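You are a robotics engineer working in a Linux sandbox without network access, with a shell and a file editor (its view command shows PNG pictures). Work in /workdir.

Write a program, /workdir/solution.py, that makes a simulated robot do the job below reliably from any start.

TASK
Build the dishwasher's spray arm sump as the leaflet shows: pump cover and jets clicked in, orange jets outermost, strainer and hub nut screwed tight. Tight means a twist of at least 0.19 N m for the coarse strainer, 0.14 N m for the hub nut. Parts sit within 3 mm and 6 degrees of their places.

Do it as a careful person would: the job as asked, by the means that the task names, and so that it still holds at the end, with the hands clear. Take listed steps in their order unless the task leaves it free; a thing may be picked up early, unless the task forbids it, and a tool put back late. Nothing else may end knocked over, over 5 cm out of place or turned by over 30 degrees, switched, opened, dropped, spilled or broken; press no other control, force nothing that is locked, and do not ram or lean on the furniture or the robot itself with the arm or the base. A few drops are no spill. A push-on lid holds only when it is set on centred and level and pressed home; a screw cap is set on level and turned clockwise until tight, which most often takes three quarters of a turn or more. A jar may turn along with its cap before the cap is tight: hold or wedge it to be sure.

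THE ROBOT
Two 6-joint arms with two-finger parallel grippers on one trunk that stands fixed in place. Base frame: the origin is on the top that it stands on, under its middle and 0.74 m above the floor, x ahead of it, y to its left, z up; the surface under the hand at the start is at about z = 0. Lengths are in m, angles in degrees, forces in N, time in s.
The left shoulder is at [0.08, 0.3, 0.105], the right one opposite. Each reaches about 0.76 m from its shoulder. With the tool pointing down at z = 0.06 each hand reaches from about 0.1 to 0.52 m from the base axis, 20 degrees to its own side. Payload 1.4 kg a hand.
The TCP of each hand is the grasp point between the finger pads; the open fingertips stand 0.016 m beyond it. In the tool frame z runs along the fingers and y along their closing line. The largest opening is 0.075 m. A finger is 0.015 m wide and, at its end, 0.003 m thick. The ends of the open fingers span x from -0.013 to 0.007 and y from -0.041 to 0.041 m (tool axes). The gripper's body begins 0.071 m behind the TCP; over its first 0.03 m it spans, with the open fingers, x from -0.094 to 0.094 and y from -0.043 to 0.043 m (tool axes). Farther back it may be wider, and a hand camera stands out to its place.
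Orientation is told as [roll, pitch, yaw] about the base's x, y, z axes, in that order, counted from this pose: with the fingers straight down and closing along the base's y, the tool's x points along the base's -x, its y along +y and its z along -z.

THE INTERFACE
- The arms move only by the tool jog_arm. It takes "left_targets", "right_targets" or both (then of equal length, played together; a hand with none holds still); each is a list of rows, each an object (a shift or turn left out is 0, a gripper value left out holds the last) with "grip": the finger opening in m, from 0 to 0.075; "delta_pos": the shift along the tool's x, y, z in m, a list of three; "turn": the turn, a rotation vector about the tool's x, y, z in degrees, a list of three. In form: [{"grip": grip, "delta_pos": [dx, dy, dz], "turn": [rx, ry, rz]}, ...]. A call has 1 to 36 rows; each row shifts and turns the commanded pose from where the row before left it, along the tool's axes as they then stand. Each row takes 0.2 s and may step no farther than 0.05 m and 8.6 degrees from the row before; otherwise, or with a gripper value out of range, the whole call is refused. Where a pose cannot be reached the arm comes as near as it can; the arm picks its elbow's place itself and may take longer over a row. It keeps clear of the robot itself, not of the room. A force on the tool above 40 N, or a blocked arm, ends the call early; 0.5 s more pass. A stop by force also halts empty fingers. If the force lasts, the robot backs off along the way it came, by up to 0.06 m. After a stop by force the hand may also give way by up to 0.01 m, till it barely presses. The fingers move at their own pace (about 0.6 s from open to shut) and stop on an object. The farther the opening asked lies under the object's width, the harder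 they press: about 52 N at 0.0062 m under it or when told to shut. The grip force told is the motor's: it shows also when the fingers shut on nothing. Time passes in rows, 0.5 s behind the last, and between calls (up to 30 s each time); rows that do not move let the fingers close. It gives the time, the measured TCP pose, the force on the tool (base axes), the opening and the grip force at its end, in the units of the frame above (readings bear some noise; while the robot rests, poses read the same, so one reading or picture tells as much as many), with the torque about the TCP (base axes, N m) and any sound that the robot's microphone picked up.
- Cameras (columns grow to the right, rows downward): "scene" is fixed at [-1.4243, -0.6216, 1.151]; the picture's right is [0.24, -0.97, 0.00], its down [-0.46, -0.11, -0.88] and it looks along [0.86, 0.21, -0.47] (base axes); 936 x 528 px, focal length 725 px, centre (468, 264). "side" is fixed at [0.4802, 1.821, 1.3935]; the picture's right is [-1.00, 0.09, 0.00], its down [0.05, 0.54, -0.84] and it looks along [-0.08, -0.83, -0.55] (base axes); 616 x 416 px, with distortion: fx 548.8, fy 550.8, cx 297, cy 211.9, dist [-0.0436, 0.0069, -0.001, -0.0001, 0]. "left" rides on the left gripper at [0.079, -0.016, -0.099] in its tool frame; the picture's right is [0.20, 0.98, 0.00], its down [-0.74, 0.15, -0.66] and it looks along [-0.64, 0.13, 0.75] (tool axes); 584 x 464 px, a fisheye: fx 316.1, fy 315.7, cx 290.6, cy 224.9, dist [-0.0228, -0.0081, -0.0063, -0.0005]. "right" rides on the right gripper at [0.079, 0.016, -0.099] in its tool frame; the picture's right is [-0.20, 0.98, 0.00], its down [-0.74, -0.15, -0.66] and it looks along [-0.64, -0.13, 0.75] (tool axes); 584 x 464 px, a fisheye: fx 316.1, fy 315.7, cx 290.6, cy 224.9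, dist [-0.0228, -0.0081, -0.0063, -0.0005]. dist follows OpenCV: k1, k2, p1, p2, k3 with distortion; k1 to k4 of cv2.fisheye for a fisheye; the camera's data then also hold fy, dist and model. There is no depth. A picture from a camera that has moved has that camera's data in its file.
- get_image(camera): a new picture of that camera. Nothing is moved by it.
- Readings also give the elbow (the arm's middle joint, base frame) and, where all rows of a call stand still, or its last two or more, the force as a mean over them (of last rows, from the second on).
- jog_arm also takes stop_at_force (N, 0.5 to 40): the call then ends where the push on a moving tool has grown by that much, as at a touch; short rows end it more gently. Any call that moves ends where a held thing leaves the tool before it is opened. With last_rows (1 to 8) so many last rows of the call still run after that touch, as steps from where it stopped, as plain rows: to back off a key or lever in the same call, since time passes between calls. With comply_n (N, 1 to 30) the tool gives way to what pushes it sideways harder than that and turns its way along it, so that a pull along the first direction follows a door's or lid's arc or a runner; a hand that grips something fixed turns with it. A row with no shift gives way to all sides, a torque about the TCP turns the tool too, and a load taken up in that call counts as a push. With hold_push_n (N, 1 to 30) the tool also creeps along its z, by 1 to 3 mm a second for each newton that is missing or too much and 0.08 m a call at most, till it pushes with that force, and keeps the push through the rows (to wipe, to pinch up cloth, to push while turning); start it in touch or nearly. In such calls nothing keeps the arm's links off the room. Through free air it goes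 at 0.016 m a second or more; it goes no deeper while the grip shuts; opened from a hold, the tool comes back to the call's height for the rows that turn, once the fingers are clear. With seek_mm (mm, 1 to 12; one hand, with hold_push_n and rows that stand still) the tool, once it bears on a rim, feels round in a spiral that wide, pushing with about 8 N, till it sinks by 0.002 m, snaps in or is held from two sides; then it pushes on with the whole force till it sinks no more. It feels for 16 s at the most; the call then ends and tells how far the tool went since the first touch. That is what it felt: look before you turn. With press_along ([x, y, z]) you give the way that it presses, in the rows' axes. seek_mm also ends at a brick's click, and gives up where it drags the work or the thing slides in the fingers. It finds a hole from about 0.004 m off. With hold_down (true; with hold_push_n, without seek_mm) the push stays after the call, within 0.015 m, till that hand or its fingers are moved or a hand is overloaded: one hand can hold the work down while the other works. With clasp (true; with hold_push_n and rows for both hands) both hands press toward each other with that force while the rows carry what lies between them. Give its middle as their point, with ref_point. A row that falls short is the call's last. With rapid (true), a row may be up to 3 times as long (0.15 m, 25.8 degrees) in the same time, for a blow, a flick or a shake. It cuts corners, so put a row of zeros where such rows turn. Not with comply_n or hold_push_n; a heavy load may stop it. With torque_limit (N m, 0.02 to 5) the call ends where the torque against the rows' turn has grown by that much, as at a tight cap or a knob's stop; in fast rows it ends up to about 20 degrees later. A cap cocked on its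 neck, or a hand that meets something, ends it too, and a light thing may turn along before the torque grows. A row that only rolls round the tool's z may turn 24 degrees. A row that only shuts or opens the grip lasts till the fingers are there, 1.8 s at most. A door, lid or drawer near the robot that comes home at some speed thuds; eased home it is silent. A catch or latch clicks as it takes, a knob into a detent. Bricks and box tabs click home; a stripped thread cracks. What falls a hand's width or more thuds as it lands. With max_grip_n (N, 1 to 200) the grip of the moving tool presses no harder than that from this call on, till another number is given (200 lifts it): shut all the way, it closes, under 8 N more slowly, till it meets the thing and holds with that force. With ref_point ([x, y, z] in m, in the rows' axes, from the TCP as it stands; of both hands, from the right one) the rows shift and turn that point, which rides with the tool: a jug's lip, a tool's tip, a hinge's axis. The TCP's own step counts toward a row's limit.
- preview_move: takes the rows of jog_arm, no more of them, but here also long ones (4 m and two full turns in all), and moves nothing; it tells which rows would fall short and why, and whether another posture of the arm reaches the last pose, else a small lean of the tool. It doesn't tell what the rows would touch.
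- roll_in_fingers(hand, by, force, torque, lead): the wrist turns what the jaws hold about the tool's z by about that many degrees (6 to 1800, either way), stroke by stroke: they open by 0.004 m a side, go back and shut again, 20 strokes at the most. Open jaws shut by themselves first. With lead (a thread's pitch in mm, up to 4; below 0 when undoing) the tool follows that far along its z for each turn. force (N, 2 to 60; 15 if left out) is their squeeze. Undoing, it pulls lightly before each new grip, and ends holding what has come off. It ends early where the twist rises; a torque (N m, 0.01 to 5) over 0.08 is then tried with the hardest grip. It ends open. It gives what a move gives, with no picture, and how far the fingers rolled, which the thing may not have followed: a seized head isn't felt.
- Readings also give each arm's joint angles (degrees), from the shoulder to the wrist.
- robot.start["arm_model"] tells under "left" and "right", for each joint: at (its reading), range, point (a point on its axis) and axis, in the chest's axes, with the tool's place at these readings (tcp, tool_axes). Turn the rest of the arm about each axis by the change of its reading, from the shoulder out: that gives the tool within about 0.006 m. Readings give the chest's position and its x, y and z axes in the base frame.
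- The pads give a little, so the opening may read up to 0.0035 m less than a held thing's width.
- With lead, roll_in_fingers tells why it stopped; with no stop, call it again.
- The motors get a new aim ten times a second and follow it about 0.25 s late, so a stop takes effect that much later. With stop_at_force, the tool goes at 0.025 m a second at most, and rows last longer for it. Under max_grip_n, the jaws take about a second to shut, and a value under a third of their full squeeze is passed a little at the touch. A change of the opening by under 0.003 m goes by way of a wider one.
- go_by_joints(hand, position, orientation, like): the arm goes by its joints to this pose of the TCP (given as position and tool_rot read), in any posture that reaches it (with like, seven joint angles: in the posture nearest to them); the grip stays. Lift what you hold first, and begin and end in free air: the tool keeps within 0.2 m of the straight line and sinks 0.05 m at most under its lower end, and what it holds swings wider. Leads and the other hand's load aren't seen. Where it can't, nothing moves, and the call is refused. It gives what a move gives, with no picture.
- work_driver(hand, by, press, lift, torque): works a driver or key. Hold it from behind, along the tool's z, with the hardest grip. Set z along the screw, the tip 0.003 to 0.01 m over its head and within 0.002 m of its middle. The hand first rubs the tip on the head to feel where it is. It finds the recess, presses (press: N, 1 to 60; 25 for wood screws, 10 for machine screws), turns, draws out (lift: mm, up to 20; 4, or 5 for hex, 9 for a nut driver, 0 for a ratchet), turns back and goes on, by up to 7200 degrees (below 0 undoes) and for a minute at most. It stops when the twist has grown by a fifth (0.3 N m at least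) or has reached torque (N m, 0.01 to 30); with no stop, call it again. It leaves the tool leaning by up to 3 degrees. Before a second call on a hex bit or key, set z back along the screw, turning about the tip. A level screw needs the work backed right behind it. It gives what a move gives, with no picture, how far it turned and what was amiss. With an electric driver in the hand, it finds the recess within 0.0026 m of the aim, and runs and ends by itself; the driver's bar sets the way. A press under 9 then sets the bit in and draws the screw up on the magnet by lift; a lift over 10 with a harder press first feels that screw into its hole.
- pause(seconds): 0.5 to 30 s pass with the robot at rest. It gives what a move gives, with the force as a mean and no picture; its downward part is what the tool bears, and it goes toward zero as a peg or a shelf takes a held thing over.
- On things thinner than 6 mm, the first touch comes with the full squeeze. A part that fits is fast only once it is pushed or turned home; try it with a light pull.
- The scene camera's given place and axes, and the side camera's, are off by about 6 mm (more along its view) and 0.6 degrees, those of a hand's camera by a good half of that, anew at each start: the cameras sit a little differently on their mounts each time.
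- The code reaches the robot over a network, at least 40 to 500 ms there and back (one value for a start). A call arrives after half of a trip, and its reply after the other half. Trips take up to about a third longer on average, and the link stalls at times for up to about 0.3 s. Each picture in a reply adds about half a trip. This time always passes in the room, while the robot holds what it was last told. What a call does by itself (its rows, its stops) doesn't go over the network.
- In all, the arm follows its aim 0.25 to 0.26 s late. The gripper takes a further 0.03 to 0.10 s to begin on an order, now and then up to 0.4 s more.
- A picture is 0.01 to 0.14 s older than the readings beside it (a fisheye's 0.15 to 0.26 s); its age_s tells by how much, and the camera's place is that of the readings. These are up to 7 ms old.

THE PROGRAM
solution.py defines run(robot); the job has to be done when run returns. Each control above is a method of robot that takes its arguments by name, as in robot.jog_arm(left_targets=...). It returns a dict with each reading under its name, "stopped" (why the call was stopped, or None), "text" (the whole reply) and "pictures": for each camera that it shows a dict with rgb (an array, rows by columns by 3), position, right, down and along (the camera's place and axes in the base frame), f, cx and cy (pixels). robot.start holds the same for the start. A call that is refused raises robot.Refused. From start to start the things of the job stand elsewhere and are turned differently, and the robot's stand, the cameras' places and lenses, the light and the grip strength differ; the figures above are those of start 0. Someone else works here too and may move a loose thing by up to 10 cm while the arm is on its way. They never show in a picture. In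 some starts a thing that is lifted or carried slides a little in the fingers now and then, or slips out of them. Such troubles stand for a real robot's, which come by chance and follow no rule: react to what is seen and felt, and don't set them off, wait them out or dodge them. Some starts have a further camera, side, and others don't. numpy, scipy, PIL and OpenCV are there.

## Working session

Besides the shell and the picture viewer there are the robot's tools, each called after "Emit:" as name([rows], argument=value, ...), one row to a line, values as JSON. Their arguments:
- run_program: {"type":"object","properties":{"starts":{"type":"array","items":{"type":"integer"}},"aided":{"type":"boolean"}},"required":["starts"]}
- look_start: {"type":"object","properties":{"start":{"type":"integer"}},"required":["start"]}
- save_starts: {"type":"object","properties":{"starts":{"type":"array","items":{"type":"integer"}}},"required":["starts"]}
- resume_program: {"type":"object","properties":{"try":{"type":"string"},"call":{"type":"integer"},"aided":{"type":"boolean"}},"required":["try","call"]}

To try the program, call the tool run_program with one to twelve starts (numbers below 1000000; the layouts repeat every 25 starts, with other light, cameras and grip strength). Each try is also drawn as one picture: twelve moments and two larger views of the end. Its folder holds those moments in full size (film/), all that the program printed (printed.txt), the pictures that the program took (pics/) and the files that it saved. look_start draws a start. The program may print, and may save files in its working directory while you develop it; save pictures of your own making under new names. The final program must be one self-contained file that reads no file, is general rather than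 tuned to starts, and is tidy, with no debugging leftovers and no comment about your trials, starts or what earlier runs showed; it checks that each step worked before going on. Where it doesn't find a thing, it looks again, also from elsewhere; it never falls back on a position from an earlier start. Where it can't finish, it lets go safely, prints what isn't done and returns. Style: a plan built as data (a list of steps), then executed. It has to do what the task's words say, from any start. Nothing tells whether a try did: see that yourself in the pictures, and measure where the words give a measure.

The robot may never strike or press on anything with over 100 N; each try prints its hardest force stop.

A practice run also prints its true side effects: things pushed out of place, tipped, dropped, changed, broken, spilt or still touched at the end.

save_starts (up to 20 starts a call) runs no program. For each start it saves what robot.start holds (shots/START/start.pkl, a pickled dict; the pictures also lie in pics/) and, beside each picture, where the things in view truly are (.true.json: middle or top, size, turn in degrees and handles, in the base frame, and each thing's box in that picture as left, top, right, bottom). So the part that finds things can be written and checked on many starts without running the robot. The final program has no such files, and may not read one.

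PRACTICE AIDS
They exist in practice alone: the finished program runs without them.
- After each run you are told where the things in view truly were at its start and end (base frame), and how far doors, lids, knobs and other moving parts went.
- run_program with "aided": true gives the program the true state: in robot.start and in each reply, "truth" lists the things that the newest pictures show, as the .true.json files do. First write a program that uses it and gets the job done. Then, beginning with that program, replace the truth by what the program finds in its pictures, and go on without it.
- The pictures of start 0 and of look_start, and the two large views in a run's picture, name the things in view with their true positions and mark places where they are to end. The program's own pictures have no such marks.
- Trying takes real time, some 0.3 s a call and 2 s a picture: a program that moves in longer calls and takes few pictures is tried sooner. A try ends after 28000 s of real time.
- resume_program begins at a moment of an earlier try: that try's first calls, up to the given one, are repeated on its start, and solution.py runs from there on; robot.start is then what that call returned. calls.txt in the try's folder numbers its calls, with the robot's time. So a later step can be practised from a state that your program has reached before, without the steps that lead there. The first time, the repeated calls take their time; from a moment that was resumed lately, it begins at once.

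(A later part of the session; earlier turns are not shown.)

```bash
cd /workdir && cat src/k_bench.py src/l_hand.py
```

```text
from j_finding import *  # DEV


# ---------------------------------------------------------------- keeping track of things

LOOSE = [SCREEN, SPRAY_ARM, CUP, BOTTLE, FILTER, COVER, STRAINER, IMPELLER, VALVE, NUT, WASHER,
         *[BLUE_JET] * 4, *[ORANGE_JET] * 2]


class Bench:
    """The things on the table and the one in the hand, as the hand's camera has seen them."""

    def __init__(self, arm, robot):
        self.arm, self.robot = arm, Thing(robot, np.eye(4), True)
        self.things = [self.robot] + [Thing(kind, np.eye(4), True) for kind in (TUB, JIG, BEHIND)]
        self.held = self.pinch = self.hold = self.first_hold = None
        self.located, self.alarms, self.match = False, 0, Match(None, 0, 0, None)

    def one(self, kind):
        return next(thing for thing in self.things if thing.kind is kind)

    def loose(self):
        return [thing for thing in self.things if not thing.placed and thing is not self.held]

    def jets(self):
        return [thing for thing in self.things if thing.kind in (BLUE_JET, ORANGE_JET) and thing.placed]

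    def solids(self, *without):
        return [thing.solid for thing in self.things if thing not in (*without, self.held)]

    def screens(self, *without):
        return [(Group(self.solids(self.one(BEHIND), *without)), np.eye(4))]

    def room(self, *without):
        return Room(self.solids(*without))

    def put(self, thing, pose):
        for jet in self.jets() if thing.kind is SPRAY_ARM else ():
            jet.pose = pose @ inverse(thing.pose) @ jet.pose
        thing.pose = pose

    # -- the hand and what it holds

    def look(self, *unsure):
        """Takes a picture, and from it learns how the held part sits and where the hand is."""
        arm, view = self.arm, self.arm.picture()
        if self.held:
            self.see_hold(view)
            view.free = view.beside(carry(self.hold, piece) for piece in self.held.kind.pieces)
        view.pose = arm.pose @ arm.mount
        before, match = arm.pose, Match(np.eye(4), 0, 0, 0)  # DEV
        if self.located:
            marks = [thing for thing in self.things if thing not in (*unsure, self.held)
                     and (thing.kind.snug if thing.placed else thing.kind.pinches and not self.held)]
            scene = Group([thing.solid for thing in marks], self.solids(*marks))
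            match = self.match = search(view, scene, np.eye(4), 1.5 * arm.drift.ways(), keep=2)
            if match.count > 30 and match.support > (0.4 if match.count > 100 else 0.5):
                arm.correct(inverse(match.pose) @ arm.pose, match.spread)
        view.pose = arm.pose @ arm.mount
        if self.held:
            self.held.pose = arm.pose @ self.hold
        n = devlog.view(view, self, match)  # DEV
        say('  look', n, match.support, int(match.count), 'moved', (arm.pose - before)[:3, 3] * 1000, spin_of(arm.pose @ inverse(before)), 'resid', (inverse(match.pose) @ before - arm.pose)[:3, 3] * 1000, devlog.truth(arm, self.held))  # DEV
        return view

    def take(self, thing, pinch, closing):
        """The jaws have shut on a part; they have centred it and turned it square to the pads."""
        hold = inverse(self.arm.pose) @ thing.pose
        centre = carry(hold, pinch.centre)
        hold = shifted(turn_about(centre, swing(hold[:3, :3] @ closing, Y)) @ hold, -Y * centre[1])
        self.held, self.pinch, self.hold, self.first_hold = thing, pinch, hold, hold

    def see_hold(self, view):
        """Sees how the part sits in the fingers. It takes clear signs to believe that it has slid."""
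        shape, centre = self.held.kind.shape, carry(self.first_hold, self.pinch.centre)
        others = [(Group(self.solids()), inverse(self.arm.pose))]
        first = self.first_hold
        match = refine([view], shape, first, freedom(centre, (0.001, 0.0004, 0.001), 0.5), others)
        for turn, gain, support in ((1.5, 3, 0.5), (12, 6, 0.62)):
            slid = search(view, shape, first, freedom(centre, (0.006, 0.0006, 0.006), (1, turn, 1)), others)
            if slid.count > 1.15 * match.count + gain and slid.support > max(match.support, support):
                match, self.first_hold = slid, slid.pose
                say('  SLID', turn, (slid.pose - first)[:3, 3] * 1000, spin_of(slid.pose @ inverse(first)))  # DEV
        say('  hold', match.support, int(match.count), slid.support, int(slid.count), 'centre', carry(match.pose, self.pinch.centre) * 1000, 'turn', spin_of(match.pose @ inverse(self.first_hold)))  # DEV
        if match.support > 0.3:
            self.hold = match.pose

    # -- the things

    def sight(self, thing, view, shift, yaw, rise=0.001):
        """Brings a thing's pose up to date, if the view shows it within these bounds."""
        tilt = 0.2 if angle_between(thing.pose[:3, 2], Z) < 3 else 1.5
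        ways = np.vstack([freedom(thing.middle, (shift, shift, rise), (tilt, tilt, yaw)),
                          self.arm.drift.ways()])
        match = search(view, thing.kind.shape, thing.pose, ways, self.screens(thing))
        say('  sight', thing.kind.name, match.support, int(match.count), 'by', (carry(match.pose, thing.kind.middle) - thing.middle) * 1000, spin_of(match.pose @ inverse(thing.pose)), 'at', carry(match.pose, thing.kind.middle) * 1000, devlog.truth(self.arm, thing))  # DEV
        seen = match.support > 0.4 and match.count > 10
        if seen:
            self.put(thing, match.pose)
        return seen

    def check_unmoved(self, view, *without):
        """Makes sure that the sump and the loose things in view are where they were last seen."""
        if self.match.support < 0.28 and self.match.count > 100 * self.match.support:
            raise Trouble("the sump has been moved")
        for thing in self.loose() if self.alarms < 3 else ():
            if thing not in without and np.linalg.norm(thing.middle - view.eye) < 0.3:
                ways = freedom(thing.middle, 0.003, 1)
                match = refine([view], *thing.solid, ways, self.screens(thing), (6, 3, 1.5))
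                if match.support < 0.2 and match.count > 30 * match.support:
                    self.alarms += 1
                    say('  unmoved?', thing.kind.name, match.support, match.count, thing.middle * 1000)  # DEV
                    raise Trouble(f"the {thing.kind.name} has been moved")

    def locate_sump(self, view):
        """Finds the sump, with all that is built into it, wherever the latest view shows it."""
        if self.match.support > 0.5 and self.match.count > 150:
            return True
        into = inverse(self.one(TUB).pose)
        stays = (self.robot, self.one(BEHIND) if self.located else None)
        built = [thing for thing in self.things if thing.placed and thing not in stays]
        sump = Group(*([(thing.kind.shape, into @ thing.pose) for thing in built if thing.kind.snug == snug]
                       for snug in (True, False)))
        pose = find_sump(view, sump, self.arm.drift.ways())
        if pose is not None:
            for thing in built:
                thing.pose = pose @ into @ thing.pose
            self.arm.drift.shaken(0.003)
            self.located = True
        return pose is not None

    def confirm(self, thing, views):
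        """Tells if several views together show a thing where it was, and brings it up to date."""
        others = self.screens(thing)
        match = refine(best_views(views, thing.kind, thing.pose, others), *thing.solid,
                       freedom(thing.middle, 0.002, 2), others)
        say('  confirm', thing.kind.name, match.support, int(match.count), (carry(match.pose, thing.kind.middle) - thing.middle) * 1000)  # DEV
        if match.support > 0.54 and match.count > 20:
            self.put(thing, match.pose)
            return True
        return False

    def missing(self):
        kinds = list(LOOSE)
        for thing in self.things:
            if thing.kind in kinds:
                kinds.remove(thing.kind)
        return kinds

    def floor(self, top):
        """How high each cell of the grid lies, up to the top; below zero where no part can be fetched."""
        self.robot.pose = screw(self.arm.drift.state[:6])
        floor = np.minimum(Room([thing.solid for thing in self.things if thing.placed]).height(GRID), top)
        barred = Room([self.robot.solid, self.one(BEHIND).solid]).height(GRID) > 0
        return np.where(barred | (np.linalg.norm(GRID - self.arm.chain.base, axis=-1) > 0.68), -MM, floor)

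    def find_loose(self, views, in_sump=False, kinds=None):
        """Looks in the views for all that is missing: beside the tub, or else in it."""
        floor = self.floor(1 if in_sump else BOARD * MM)
        unmasked = (self.robot.kind, JIG, BEHIND, *((TUB, SCREEN, SPRAY_ARM) if in_sump else ()))
        for kind in kinds or self.missing():
            known = Group([thing.solid for thing in self.things if thing is not self.held and not (
                thing.placed and thing.kind in unmasked)]).pieces()
            pose = find(views, kind, floor, known, self.screens())
            if pose is not None:
                self.things.append(Thing(kind, pose))
                say('   ', devlog.truth(self.arm, self.things[-1], True))  # DEV

    def find_turn(self, thing, views):
        """Finds how far a placed thing has swung round on its axis."""
        ways = freedom(thing.middle, 0.001, (0.5, 0.5, 5))
        views = best_views(views, thing.kind, thing.pose, self.screens(thing))
        matches = [refine(views, thing.kind.shape, turn_about(thing.middle, Z * yaw) @ thing.pose, ways,
                          self.screens(thing, *self.jets()), (8, 6, 4, 3, 2, 1.5))
                   for yaw in range(-90, 90, 6)]
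        self.put(thing, max(matches, key=merit).pose)
from k_bench import *  # DEV


# ---------------------------------------------------------------- handling parts

BACK = frame(-Z * 0.03)
STROKE, WRIST_FRICTION = -180, 0.13


class Hand:
    """Rates grasps, and picks up, carries, pushes, turns and lets go of parts."""

    def __init__(self, arm, bench):
        self.arm, self.bench, self.grasped = arm, bench, None

    # -- what the hand can do

    def rate(self, tools, pinch, room, rise=0):
        """How well the hand fits at each of these poses; minus infinity where it does not."""
        _, first, copies = np.unique(np.rint(tools.reshape(-1, 16) * 1e4).astype(int), axis=0,
                                     return_index=True, return_inverse=True)
        poses = tools.reshape(-1, 4, 4)[first]
        slack = np.min([self.arm.chain.slack(each)
                        for each in (poses, poses @ BACK, shifted(poses, Z * rise))], axis=0)
        fits = (slack > SLACK) & (poses[:, 2, 2] < -0.3)
        poses, opened, shut = poses[fits], self.arm.points(pinch.opening), self.arm.points(pinch.width)
        ends = [points[points[:, 2] > TIP - 0.012] for points in (opened, shut)]
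        tips = room.clearance(poses, np.vstack(ends))
        body = np.minimum(room.clearance(poses, opened[opened[:, 2] <= TIP - 0.012]),
                          room.clearance(poses @ BACK, opened))
        ease = np.minimum(body, 13) + np.minimum(tips, 6) + np.minimum(slack[fits], 14) / 2
        upright = -poses[:, 2, 2] - np.abs(poses[:, 2, 1])
        score = np.full(len(fits), -np.inf)
        score[fits] = np.where((tips >= 0) & (body >= 2), 20 + ease + 12 * upright, -np.inf)
        return score[copies.ravel()].reshape(tools.shape[:-2])

    def stroke(self, tools, pinch, room, pivot, degrees):
        """By how many of so many degrees the hand can turn about an upright axis from each pose."""
        count = int(np.ceil(abs(degrees) / 15))
        turns = np.array([turn_about(pivot, Z * angle) for angle in np.linspace(0, degrees, count + 1)[1:]])
        fits = np.isfinite(self.rate(turns[:, None] @ tools, pinch, room))
        return np.cumprod(fits, axis=0).sum(0) * abs(degrees) / count

    # -- moving

    def go(self, poses, **options):
        done = self.arm.follow(poses, **options)
        self.check_grip()
        if not done:
            raise Trouble("the arm was stopped: " + str(self.arm.reply["stopped"]))

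    def move(self, goal, step=0.01, **options):
        self.go(straight(self.arm.pose, goal, step), **options)

    def check_grip(self):
        bench, thing = self.bench, self.bench.held
        if thing and self.arm.opening < bench.pinch.width - 0.006:
            bench.held = None
            raise Trouble(f"the {thing.kind.name} has left the fingers")

    def settle(self, goal, point, within):
        """Creeps to a goal near by, till the readings put a point of the hand there, or nearly."""
        for attempt in range(8):
            miss = self.arm.miss(goal, point, within)
            say('  miss', miss * np.repeat(within, (2, 1, 2, 1)) * [1000, 1000, 1000, 1, 1, 1], 'way', self.arm.way, 'fr', self.arm.friction * 10)  # DEV
            if np.abs(miss).max() < 1.15 ** attempt:
                return True
            self.arm.nudge(goal, point, within)
            self.check_grip()
            if np.linalg.norm(self.arm.force) > 16:
                self.arm.ease()
                return False
        return False

    def travel(self, goal, opening=None):
        arm, bench = self.arm, self.bench
        points = arm.points(opening)
        if bench.held:
            points = np.vstack([points, carry(bench.hold, np.vstack(bench.held.kind.pieces))])
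        path = arm.route(goal, bench.room(), points)
        if path is None:
            raise Trouble("there is no clear way for the hand")
        self.go(path, grip=opening)

    # -- handling

    def see(self, thing, view, shift, yaw):
        if not self.bench.sight(thing, view, shift, yaw):
            raise Trouble(f"the {thing.kind.name} is not where it was")

    def grasp(self, thing, pinch, tool, rung=6):
        """Goes to a part, looks where it is by now, and shuts the jaws on it."""
        arm, bench = self.arm, self.bench
        say('grasp', thing.kind.name, 'width', pinch.width * 1000, 'tool z', (thing.pose @ tool)[:3, 2] * 100, 'joints', arm.chain.solve(thing.pose @ tool))  # DEV
        ladder = arm.ladder(thing.pose @ tool @ BACK)
        self.travel(ladder[min(len(ladder) - 1, rung)], pinch.opening)
        view = bench.look(thing)
        bench.check_unmoved(view, thing)
        self.see(thing, view, 0.004, 4)
        if rung:
            self.move(thing.pose @ tool @ frame(-Z * 0.022), 0.015)
            self.see(thing, bench.look(thing), 0.002, 2)
        self.settle(thing.pose @ tool @ frame(-Z * 0.018), Z * TIP, (0.002, 0.006, 3, 4))
        self.move(thing.pose @ tool @ frame(-Z * 0.004), 0.005)
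        self.shut(thing, pinch, tool)

    def shut(self, thing, pinch, tool):
        arm, bench = self.arm, self.bench
        for _ in range(2):
            bench.sight(thing, bench.look(thing), 0.001, 1, 0.0005)
            if self.settle(thing.pose @ tool, Z * TIP, (0.0015, 0.0012, 2, 3)):
                break
            self.move(arm.pose @ frame(-Z * 0.008), 0.004, free=False)
            self.settle(thing.pose @ tool @ frame(-Z * 0.01), Z * TIP, (0.0015, 0.003, 2, 3))
        else:
            raise Trouble(f"the fingers do not get round the {thing.kind.name}")
        arm.grip(0, thing.kind.squeeze)
        if not -0.005 < arm.opening - pinch.width < 0.003:
            arm.grip(pinch.opening)
            raise Trouble(f"the jaws have not shut on the {thing.kind.name}")
        self.grasped = thing.pose
        bench.take(thing, pinch, tool[:3, 1])

    def pick(self, thing, pinch, tool):
        self.grasp(thing, pinch, tool)
        thing.placed = False
        self.move(shifted(self.arm.pose, Z * 0.015), 0.006, free=False)
        self.bench.look()

    def lay(self, pose):
        """Sets the held part down on the table or the board."""
        arm, bench = self.arm, self.bench
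        self.travel(shifted(pose, Z * 0.03) @ inverse(bench.hold))
        bench.check_unmoved(bench.look())
        self.move(shifted(pose, Z * 0.008) @ inverse(bench.hold), 0.006)
        bench.look()
        for height in (0.004, -0.001):
            arm.nudge(shifted(pose, Z * height) @ inverse(bench.hold), bench.hold[:3, 3], (0.004, 0.001, 2, 6),
                      free=height > 0)
        self.let_go()

    def seek(self, force):
        """Feels round for the hole under the held part, and presses the part into it."""
        arm = self.arm
        down = -arm.pose[2, :3]
        if arm.send([], rest=10, hold_push_n=force, press_along=down.tolist(), seek_mm=3):
            arm.lost_aim()
            if arm.follow(straight(arm.pose, shifted(arm.pose, -Z * 0.005), 0.002), free=False, stop_at_force=1):
                arm.aim = arm.solve(shifted(arm.pose, -Z * 0.012))
        self.check_grip()

    def orbit(self, pivot, degrees, step=5, sink=0):
        """The poses of the hand as it turns about an upright axis."""
        start = shifted(self.arm.pose, -Z * sink)
        return [turn_about(pivot, Z * angle) @ start
                for angle in np.linspace(0, degrees, int(abs(degrees) / step) + 2)]

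    def twist(self, pivot, degrees, torque):
        """Screws the held part on by up to so many degrees. Tells if it has come tight.

        The hand turns fast while the thread runs free, and else creeps. The part is tight when the
        twist beyond the wrist's friction is well over the torque, or stays over it as the hand goes on.
        """
        arm, path = self.arm, self.orbit(pivot, degrees, 2, 0.003)
        done = straining = 0
        while done < len(path) - 1:
            ahead = 2 if straining == 0 else 1
            self.go(path[done + 1:done + ahead + 1], free=False, rest=2)
            done += ahead
            twist = arm.torque[2] - WRIST_FRICTION
            say('   TW cmd', bearing(path[min(done, len(path) - 1)][:3, 1]), 'got', bearing(arm.pose[:3, 1]), 'Tz', float(arm.torque[2]), 'w', arm.opening * 1000)  # DEV
            straining = straining + 1 if twist > 0.8 * torque else 0
            if twist > 2.2 * torque or (straining > 20 and twist > 1.3 * torque):
                return True
            if not straining and done < len(path) - 1:
                if arm.follow(path[:done:-2][::-1], free=False, torque_limit=0.2):
                    done = len(path)
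                else:
                    done = int(np.argmin([gap(arm.pose, pose)[1] for pose in path]))
                self.check_grip()
                say('  TW stroke', degrees, 'Tz', float(arm.torque[2]), 'left', gap(arm.pose, path[-1])[1], 'z', (arm.pose @ self.bench.hold)[2, 3] * 1000)  # DEV
        return False

    def release(self):
        arm, bench = self.arm, self.bench
        bench.held.pose, bench.held = arm.pose @ bench.hold, None
        arm.drift.shaken(0.001)
        arm.ease()
        arm.grip(bench.pinch.opening)

    def let_go(self):
        self.release()
        self.move(self.arm.pose @ BACK, 0.008)

    def wind_back(self, pivot, degrees, pinch, tool):
        """Takes a fresh hold of a round part, so many degrees back from where the hand has turned it."""
        thing = self.bench.held
        self.release()
        thing.stand(pivot, bearing(self.grasped[:3, 0]))
        end = thing.pose @ tool
        self.go([turn_about(pivot, Z * angle) @ end for angle in np.linspace(degrees, 0, int(abs(degrees) / 7) + 2)])
        self.shut(thing, pinch, tool)
```

```bash
cd /workdir && cat src/i_kinds.py src/j_finding.py src/m_choosing.py
```

```text
from g_parts import *  # DEV
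from f_arm import *  # DEV


# ---------------------------------------------------------------- kinds of things, and the plan

ALL_ROUND, ANY_LEAN = range(0, 360, 15), range(-180, 180, 5)


class Pinch:
    """A place to hold a part by, in mm: the point between the pads, the width there, and how far the
    fingertips pass it. The yaws and leans of the hand are those that the part's own body allows.
    The cost tells how much it is shunned."""

    def __init__(self, centre, width, depth, yaws=ALL_ROUND, leans=ANY_LEAN, cost=0):
        self.centre, self.width, self.cost = np.array(centre) * MM, width * MM, cost
        self.opening, self.all_round = min(OPEN, 1.15 * self.width + 0.011), yaws is ALL_ROUND
        self.yaw, lean = np.array(list(product(yaws, leans))).T
        turns = about(2, self.yaw) @ FINGERS_DOWN @ about(1, -lean)
        self.tools = frame(self.centre, turns) @ frame(Z * (depth * MM - TIP))

    def narrow(self):
        """The same pinch for a tight spot: the jaws open less."""
        twin = copy(self)
        twin.opening, twin.cost = self.width + 0.007, self.cost + 12
        return twin


@dataclass(eq=False)
class Kind:
    """Seen from above it is a patch of paint, of such half sizes and so high. It may come to rest
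    at any of its tilts, and may be set down at any of its lays. The period is the turn about its
    own axis after which it looks the same, 0 if it is round. A snug thing, once placed, has no play."""
    name: str
    shape: Shape
    patch: tuple = ()
    pinches: tuple = ()
    squeeze: float = 30
    tilts: tuple = (0,)
    lays: tuple = (0,)
    period: float = 0
    snug: bool = False

    def __post_init__(self):
        self.pieces = [np.vstack([piece, filled(piece, 0.012)]) for piece in self.shape.pieces()
                       if self.pinches]
        corners = np.vstack(self.shape.pieces())
        self.corners, self.height = corners, corners[:, 2].max()
        self.middle = Z * self.height / 2

    def resting(self, spot, turns):
        """The poses, so turned, in which its middle is above the spot and it reaches down to it."""
        drop = ((self.corners - self.middle) @ turns[..., 2, :, None]).min(-2)
        return frame(spot - turns @ self.middle - Z * drop, turns)


@dataclass(eq=False)
class Thing:
    kind: Kind
    pose: np.ndarray
    placed: bool = False

    @property
    def solid(self):
        return self.kind.shape, self.pose

    @property
    def middle(self):
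        return carry(self.pose, self.kind.middle)

    def stand(self, axis, yaw):
        """Takes it to stand upright on an upright axis, as high as it was."""
        foot = np.append(axis[:2], self.middle[2]) - self.kind.middle
        self.pose = frame(foot, about(2, yaw))


TUB = Kind("tub", tub_shape(), (GREY, (80, 125), 55), period=360, snug=True)
JIG, BEHIND = Kind("board", board_shape(), snug=True), Kind("back", behind_board_shape())
CUP = Kind("cup", cup_shape(), (GREY, (26,), 85))
BOTTLE = Kind("bottle", bottle_shape(), (BLACK, (12,), 108))
VALVE = Kind("check valve", valve_shape(), (RED, (10,), 20), [Pinch((0, 0, 22), 19.3, 3)], 20,
             (0, 90), (50, 70, 90), snug=True)
IMPELLER = Kind("impeller", impeller_shape(), (GREEN, (17,), 10), [
    Pinch((0, 0, 19.5), 14, 3, leans=range(-55, 96, 5)),
    Pinch((0, 0, 2), 34.5, 3, cost=8)], 20, (0, 35, 115, 180), (0, 15, 30, 45, 115), snug=True)
COVER = Kind("pump cover", cover_shape(), (WHITE, (28,), 22), [Pinch((0, 0, 16), 55.2, 6)], 40,
             (0, 90, 180), (0, 20, 90, 105), snug=True)
SCREEN = Kind("steel screen", screen_shape(), (GREY, (119, 74), 8), [
    Pinch((13.2, -30.3, 16), 50, 6, (90, 270), range(-35, 41, 5)),
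    Pinch((13.2, -30.3, 16), 10, 6, (0, 180), range(-35, 41, 5))], 200, period=360)
FILTER = Kind("fine filter", filter_shape(), (YELLOW, (29,), 55), [Pinch((0, 0, 55), 56.1, 4)], 30,
              (0, 90), (0, 90))
STRAINER = Kind("coarse strainer", strainer_shape(), (BLACK, (28,), 35), [
    Pinch((0, 0, 54), 11.2, 5, (0, 180), range(-45, 66, 5)),
    Pinch((0, 0, 54), 41.2, 5, (90, 270), range(-45, 66, 5)),
    Pinch((0, 0, 41.7), 55.4, 5)], 40, (0, 84), (0, 12, 84), 180)
WASHER = Kind("thrust washer", washer_shape(), (WHITE, (16,), 8), [Pinch((0, 0, 2), 32.2, 3)], 20)
SPRAY_ARM = Kind("spray arm", spray_arm_shape(), (WHITE, (148, 18), 14), [
    Pinch((x, 0, 10.5), width, 4, (0, 180), range(-40, 46, 5), abs(x) / 6)
    for x, width in ((0, 44.2), (-72, 37.4), (72, 37.4), (-112, 33), (112, 33))], 200, period=180)
NUT = Kind("hub nut", nut_shape(), (BLACK, (17,), 15), [Pinch((0, 0, 12), 32.2, 4)], 40,
           (0, 90, 180), (0, 20, 90, 105, 118))
BLUE_JET, ORANGE_JET = (Kind(name, jet_shape(paint), (paint, (8,), 21), [Pinch((0, 0, 16), 15.4, 3)], 40,
                             (0, 90), (50, 70, 90))
                        for name, paint in (("blue jet", BLUE), ("orange jet", ORANGE)))


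@dataclass(eq=False)
class Step:
    """What is done with a part, and where its foot belongs, in mm in the frames of the things that
    it goes into. Heights are over that seat: at the gates the hand stops and looks, at the entry
    the part meets its hole, which has so much play, and under the depth it counts as in."""
    action: str
    kind: Kind
    seat: dict
    gates: tuple = ()
    entry: float = 0
    play: float = 1
    depth: float = 2.5
    yaws: tuple = ALL_ROUND
    rest: float = 0
    push: float = 6
    torque: float = 0

    def __str__(self):
        return f"{self.action} the {self.kind.name}"

    @property
    def rise(self):
        return (self.gates[1] - self.rest) * MM


def jet_step(kind, hole):
    return Step("click", kind, {SPRAY_ARM: (hole, 0, 8.2)}, (32, 15), 8, 0.8, push=15)


HUB = {TUB: (*POST, SHOULDER + 5)}
PLAN = [
    Step("insert", VALVE, {TUB: (*VALVE_SEAT, 30.5)}, (38, 20), 13, 2),
    Step("insert", IMPELLER, {TUB: (*PUMP, 26)}, (38, 20), 14),
    Step("click", COVER, {TUB: (*PUMP, 29)}, (44, 16), 7.5, push=18),
    Step("insert", SCREEN, {TUB: (0, 0, 68.7)}, (98, 52, 26), 6.5, 1.5, 3, yaws=(-90,)),
    Step("insert", FILTER, {TUB: (*WELL, 26), SCREEN: (-74, -10, -42.7)}, (72, 54), 46, 1.5),
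    Step("screw", STRAINER, {FILTER: (0, 0, 22)}, (64, 47), 40, 2, 14, rest=6, torque=0.19),
    Step("insert", WASHER, {TUB: (*POST, SHOULDER + 1)}, (56, 40), 33, depth=7, rest=4),
    Step("insert", SPRAY_ARM, HUB, (52, 36), 29),
    Step("screw", NUT, {TUB: (*POST, 132)}, (36, 20), 12.8, depth=15, rest=12.3, torque=0.14),
    jet_step(BLUE_JET, -JET_HOLES[0]),
    Step("align", SPRAY_ARM, HUB, yaws=(90,), play=10),
    jet_step(BLUE_JET, JET_HOLES[0]),
    *(jet_step(BLUE_JET, side * JET_HOLES[1]) for side in (-1, 1)),
    *(jet_step(ORANGE_JET, side * JET_HOLES[2]) for side in (-1, 1)),
    Step("align", SPRAY_ARM, HUB, yaws=(90,), play=2.5),
]
from i_kinds import *  # DEV
from devlog import say  # DEV


# ---------------------------------------------------------------- finding things

CELL = 0.0025
GRID = np.stack(np.meshgrid(np.arange(0.05, 0.68, CELL), np.arange(-0.8, 0.45, CELL), 0), -1)[:, :, 0]


def stains(views, paint, points, known):
    """For each point, the share of the views that see the paint there; near ones count more."""
    stained, seen = 0, 0.5
    for view in views:
        sight, clear = view.eye - points, view.beside(known)
        weight = np.abs(sight[..., 2]) / (sight ** 2).sum(-1) ** 2
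        masks = sample(np.dstack([clear, clear & view.stain(paint)]).astype(np.float32), view.project(points))
        stained, seen = stained + weight * masks[..., 1], seen + weight * masks[..., 0]
    return (stained / seen).astype(np.float32)


def patch_filter(sizes, yaw):
    """Weighs a round or oblong patch against the band around it."""
    band = 6 + min(sizes) / 3
    reach = int((np.linalg.norm(sizes) + band) * MM / CELL) + 1
    cells = np.stack(np.meshgrid(*[np.arange(-reach, reach + 1)] * 2), -1) * CELL / MM @ about(2, yaw)[:2, :2]
    outside = (np.abs(cells) - sizes).max(-1) if len(sizes) == 2 else np.hypot(*cells.T) - sizes[0]
    inside, around = outside <= 0, (outside > 2) & (outside <= band)
    return inside / inside.sum() - 1.5 * around / around.sum()


def spots(views, kind, floor, known=()):
    """Places and yaws at which the views show a patch like that of this kind, the likeliest first.
    The floor tells the height of each cell, and is below zero where nothing is sought."""
    paint, sizes, height = kind.patch
    shares = stains(views, paint, GRID + Z * (floor[..., None] + height * MM), known)
    yaws = range(0, 180, 6) if len(sizes) == 2 else [0]
    fits = np.array([cv2.filter2D(shares, -1, patch_filter(sizes, yaw), borderType=cv2.BORDER_CONSTANT)
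                     for yaw in yaws])
    best = fits.max(0) * (floor >= 0)
    while best.max() > 0.1:
        cell = np.unravel_index(best.argmax(), best.shape)
        say('   spot', kind.name, float(best.max()), GRID[cell] * 1000, yaws[fits[:, cell[0], cell[1]].argmax()])  # DEV
        yield GRID[cell] + Z * floor[cell], yaws[fits[:, cell[0], cell[1]].argmax()]
        best[np.linalg.norm(GRID - GRID[cell], axis=-1) < (min(sizes) + 8) * MM] = 0


def best_views(views, kind, pose, others, count=3):
    def worth(view):
        return len(view.visible(kind.shape, pose, others).point) / np.linalg.norm(view.eye - pose[:3, 3]) ** 2
    return sorted(views, key=worth)[-count:]


def merit(match):
    return match.count * (1 - 0.4 / max(match.support, 0.01))


def identify(views, kind, spot, yaw, others):
    """The best match among the ways in which a thing of this kind can lie on the spot."""
    views = best_views(views, kind, kind.resting(spot, about(2, yaw)), others)
    step = 45 if len(kind.patch[1]) == 1 else 180
    matches = []
    for tilt in kind.tilts:
        turns = [about(2, toward) @ about(1, tilt) @ about(2, yaw + own)
                 for toward in (range(0, 360, 30) if tilt % 180 else [0])
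                 for own in range(0, kind.period or 1, step)]
        for pose in kind.resting(spot + Z * 0.003, np.array(turns)):
            ways = freedom(carry(pose, kind.middle), 0.005, (8, 8, 12 if step < 90 or tilt else 3))
            matches.append(refine(views, kind.shape, pose, ways, others, (8, 6, 4, 3, 2, 1.5)))
        say('     tilt', tilt, [(round(merit(m)), round(m.support, 2), round(angle_between(m.pose[:3, 2], Z))) for m in sorted(matches[-len(turns):], key=merit)[::-1][:3]].__repr__().replace('np.float64', ''))  # DEV
    return max(matches, key=merit)


def find(views, kind, floor, known, others):
    """Where a thing of this kind lies beside the known pieces, or None."""
    matches = []
    for spot, yaw in islice(spots(views, kind, floor, known), 8):
        match = identify(views, kind, spot, yaw, others)
        if match.support > 0.54 and match.count > 20:
            matches.append(match)
            if match.support > 0.65:
                break
    say('  find', kind.name, [x for m in matches for x in (m.support * 100, m.count, *carry(m.pose, kind.middle) * 1000, angle_between(m.pose[:3, 2], Z))])  # DEV
    return max(matches, key=merit).pose if matches else None


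def find_sump(view, sump, ways):
    """Where the sump stands, as far as a view that may be off in these ways tells, or None."""
    flat = np.zeros(GRID.shape[:2])
    for spot, yaw in islice(spots([view], TUB, flat), 3):
        free = np.vstack([freedom(spot, (0.012, 0.012, 0), (0, 0, 4)), ways])
        guesses = frame(spot, about(2, yaw + np.array([0, 180])))
        match, guess = max(((search(view, sump, guess, free), guess) for guess in guesses),
                           key=lambda pair: pair[0].count)
        say('  sump', match.support, int(match.count), match.pose[:3, 3] * 1000, bearing(match.pose[:3, 0]))  # DEV
        if match.support > 0.55 and match.count > 150:
            amounts = np.linalg.lstsq(free.T, twist_of(match.pose @ inverse(guess)), rcond=None)[0]
            return screw(amounts[:6] @ free[:6]) @ guess
    return None
from l_hand import *  # DEV


# ---------------------------------------------------------------- choosing grasps

def both_ends(here, there):
    return np.minimum(here, there) + (here + there) / 4


class Planner:
    """Chooses how to hold a part, so that it can be taken from where it lies to where it goes."""

    def __init__(self, hand):
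        self.hand, self.bench = hand, hand.bench

    def seats(self, step):
        turns = about(2, np.array(step.yaws))
        seats = [self.bench.one(kind).pose @ frame(np.array(at) * MM, turns) for kind, at in step.seat.items()]
        return frame(np.mean(seats, axis=0)[:, :3, 3], seats[0][:, :3, :3])

    def rate_seats(self, step, tools, pinch, room):
        """For each yaw of the seat and each of these grasps, how well the part can be set in."""
        seats = self.seats(step)
        free = room.clearance(shifted(seats, Z * step.gates[0] * MM), np.vstack(step.kind.pieces)) >= 9
        score = np.full((len(seats), len(tools)), -np.inf)
        score[free] = self.hand.rate(shifted(seats[free], Z * step.rest * MM)[:, None] @ tools, pinch, room, step.rise)
        return score

    def grasps(self, thing, room):
        """For each of its pinches, the grasps by which a part can be picked up, with their ratings."""
        if thing is self.bench.held:
            yield self.bench.pinch, inverse(self.bench.hold)[None], np.array([60])
            return
        for wide in thing.kind.pinches:
            for pinch in (wide, wide.narrow()):
                here = self.hand.rate(thing.pose @ pinch.tools, pinch, room, 0.015)
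                if (here > 0).any():
                    yield pinch, pinch.tools[here > 0], np.maximum(here[here > 0] - pinch.cost, 1)
                if (here > 0).mean() > 0.05:
                    break

    def best_grasp(self, thing, step):
        """The pinch and the hand's pose on the part that suit both ends of its way, or None."""
        room, options = self.bench.room(thing), []
        for pinch, tools, here in self.grasps(thing, room):
            there = self.rate_seats(step, tools, pinch, room).max(0)
            score = both_ends(here, there)
            options.append((score.max(), pinch, tools[score.argmax()]))
            say('  option', pinch.width * 1000, len(tools), (there > 0).sum(), here[score.argmax()], there[score.argmax()])  # DEV
        score, *grasp = max(options, key=lambda option: option[0], default=(0,))
        return grasp if score > 0 else None

    def free_spots(self, room):
        """A few level places within easy reach that lie far from all things and from each other."""
        heights = room.height(GRID)
        away = GRID - self.hand.arm.chain.base
        level = (cv2.dilate(heights, None) == cv2.erode(heights, None)) & (heights < (BOARD + 1) * MM)
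        space = cv2.distanceTransform(level.astype(np.uint8), cv2.DIST_L2, 5) * CELL
        space *= (np.abs(np.linalg.norm(away, axis=-1) - 0.32) < 0.12) & (np.abs(bearing(away) - 10) < 60)
        for _ in range(4):
            cell = np.unravel_index(space.argmax(), space.shape)
            if space[cell] > 0.035:
                yield GRID[cell] + Z * heights[cell]
            space[np.linalg.norm(GRID - GRID[cell], axis=-1) < 0.09] = 0

    def best_lay(self, thing, step):
        """How to set a part down anew: whether it can then be taken to its seat, the pose to set
        it down in, and the grasp for that."""
        kind, room, options = thing.kind, self.bench.room(thing), []
        grasps, toward = list(self.grasps(thing, room)), about(2, np.array(ALL_ROUND))
        onward = [(pinch, pinch.tools[pinch.yaw % 180 == 0]) for pinch in kind.pinches if pinch.all_round]
        onward = [(pinch, tools[self.rate_seats(step, tools, pinch, room).max(0) > 0]) for pinch, tools in onward]
        for spot, tilt in product(self.free_spots(room), {sign * lay for lay in kind.lays for sign in (-1, 1)}):
            settled = np.sign(tilt) * min(kind.tilts, key=lambda rest: abs(rest - 90)) * (abs(tilt) > 45)
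            lying = kind.resting(spot, toward @ about(1, settled))
            helps = np.full(len(lying), settled == 0)
            for pinch, tools in onward if settled else ():
                helps |= (self.hand.rate(lying[:, None] @ tools, pinch, room, 0.015) > 35).any(1)
            worth = 100 * helps - 0.4 * abs(tilt - settled) - 0.1 * abs(settled)
            for pinch, tools, here in grasps:
                square = about(2, 90 - bearing(tools[:, :3, 1]))
                poses = kind.resting(spot, (toward @ about(1, tilt))[:, None] @ square)
                clear = room.clearance(shifted(poses[:, 0], Z * 0.008), np.vstack(kind.pieces)) >= 9
                score = both_ends(here, self.hand.rate(poses @ tools, pinch, room, 0.015))
                score = np.where(clear[:, None], score + worth[:, None], -np.inf)
                turn, grasp = np.unravel_index(score.argmax(), score.shape)
                options.append((score.max(), helps[turn], poses[turn, grasp], (pinch, tools[grasp])))
        score, *lay = max(options, key=lambda option: option[0], default=(0,))
        if score <= 0:
            raise Trouble(f"the {kind.name} cannot be taken hold of where it lies")
        say('  lay', score, lay[0], carry(lay[1], kind.middle) * 1000, 'axis', lay[1][:3, 2] * 100)  # DEV
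        return lay

    def best_stroke(self, thing, pivot, degrees):
        """The grasp from which a seated part can be turned by the most of so many degrees."""
        room, options = self.bench.room(thing), []
        for pinch in thing.kind.pinches[:2]:
            score = self.hand.rate(thing.pose @ pinch.tools, pinch, room)
            tools, score = pinch.tools[score > 0], score[score > 0]
            if len(tools):
                reach = self.hand.stroke(thing.pose @ tools, pinch, room, pivot, degrees)
                best = (reach + score).argmax()
                options.append((reach[best] + score[best], reach[best], pinch, tools[best]))
        _, reach, *grasp = max(options, key=lambda option: option[0], default=(0, 0))
        if not reach:
            raise Trouble(f"the hand has no room to turn the {thing.kind.name}")
        return reach * np.sign(degrees), grasp
```

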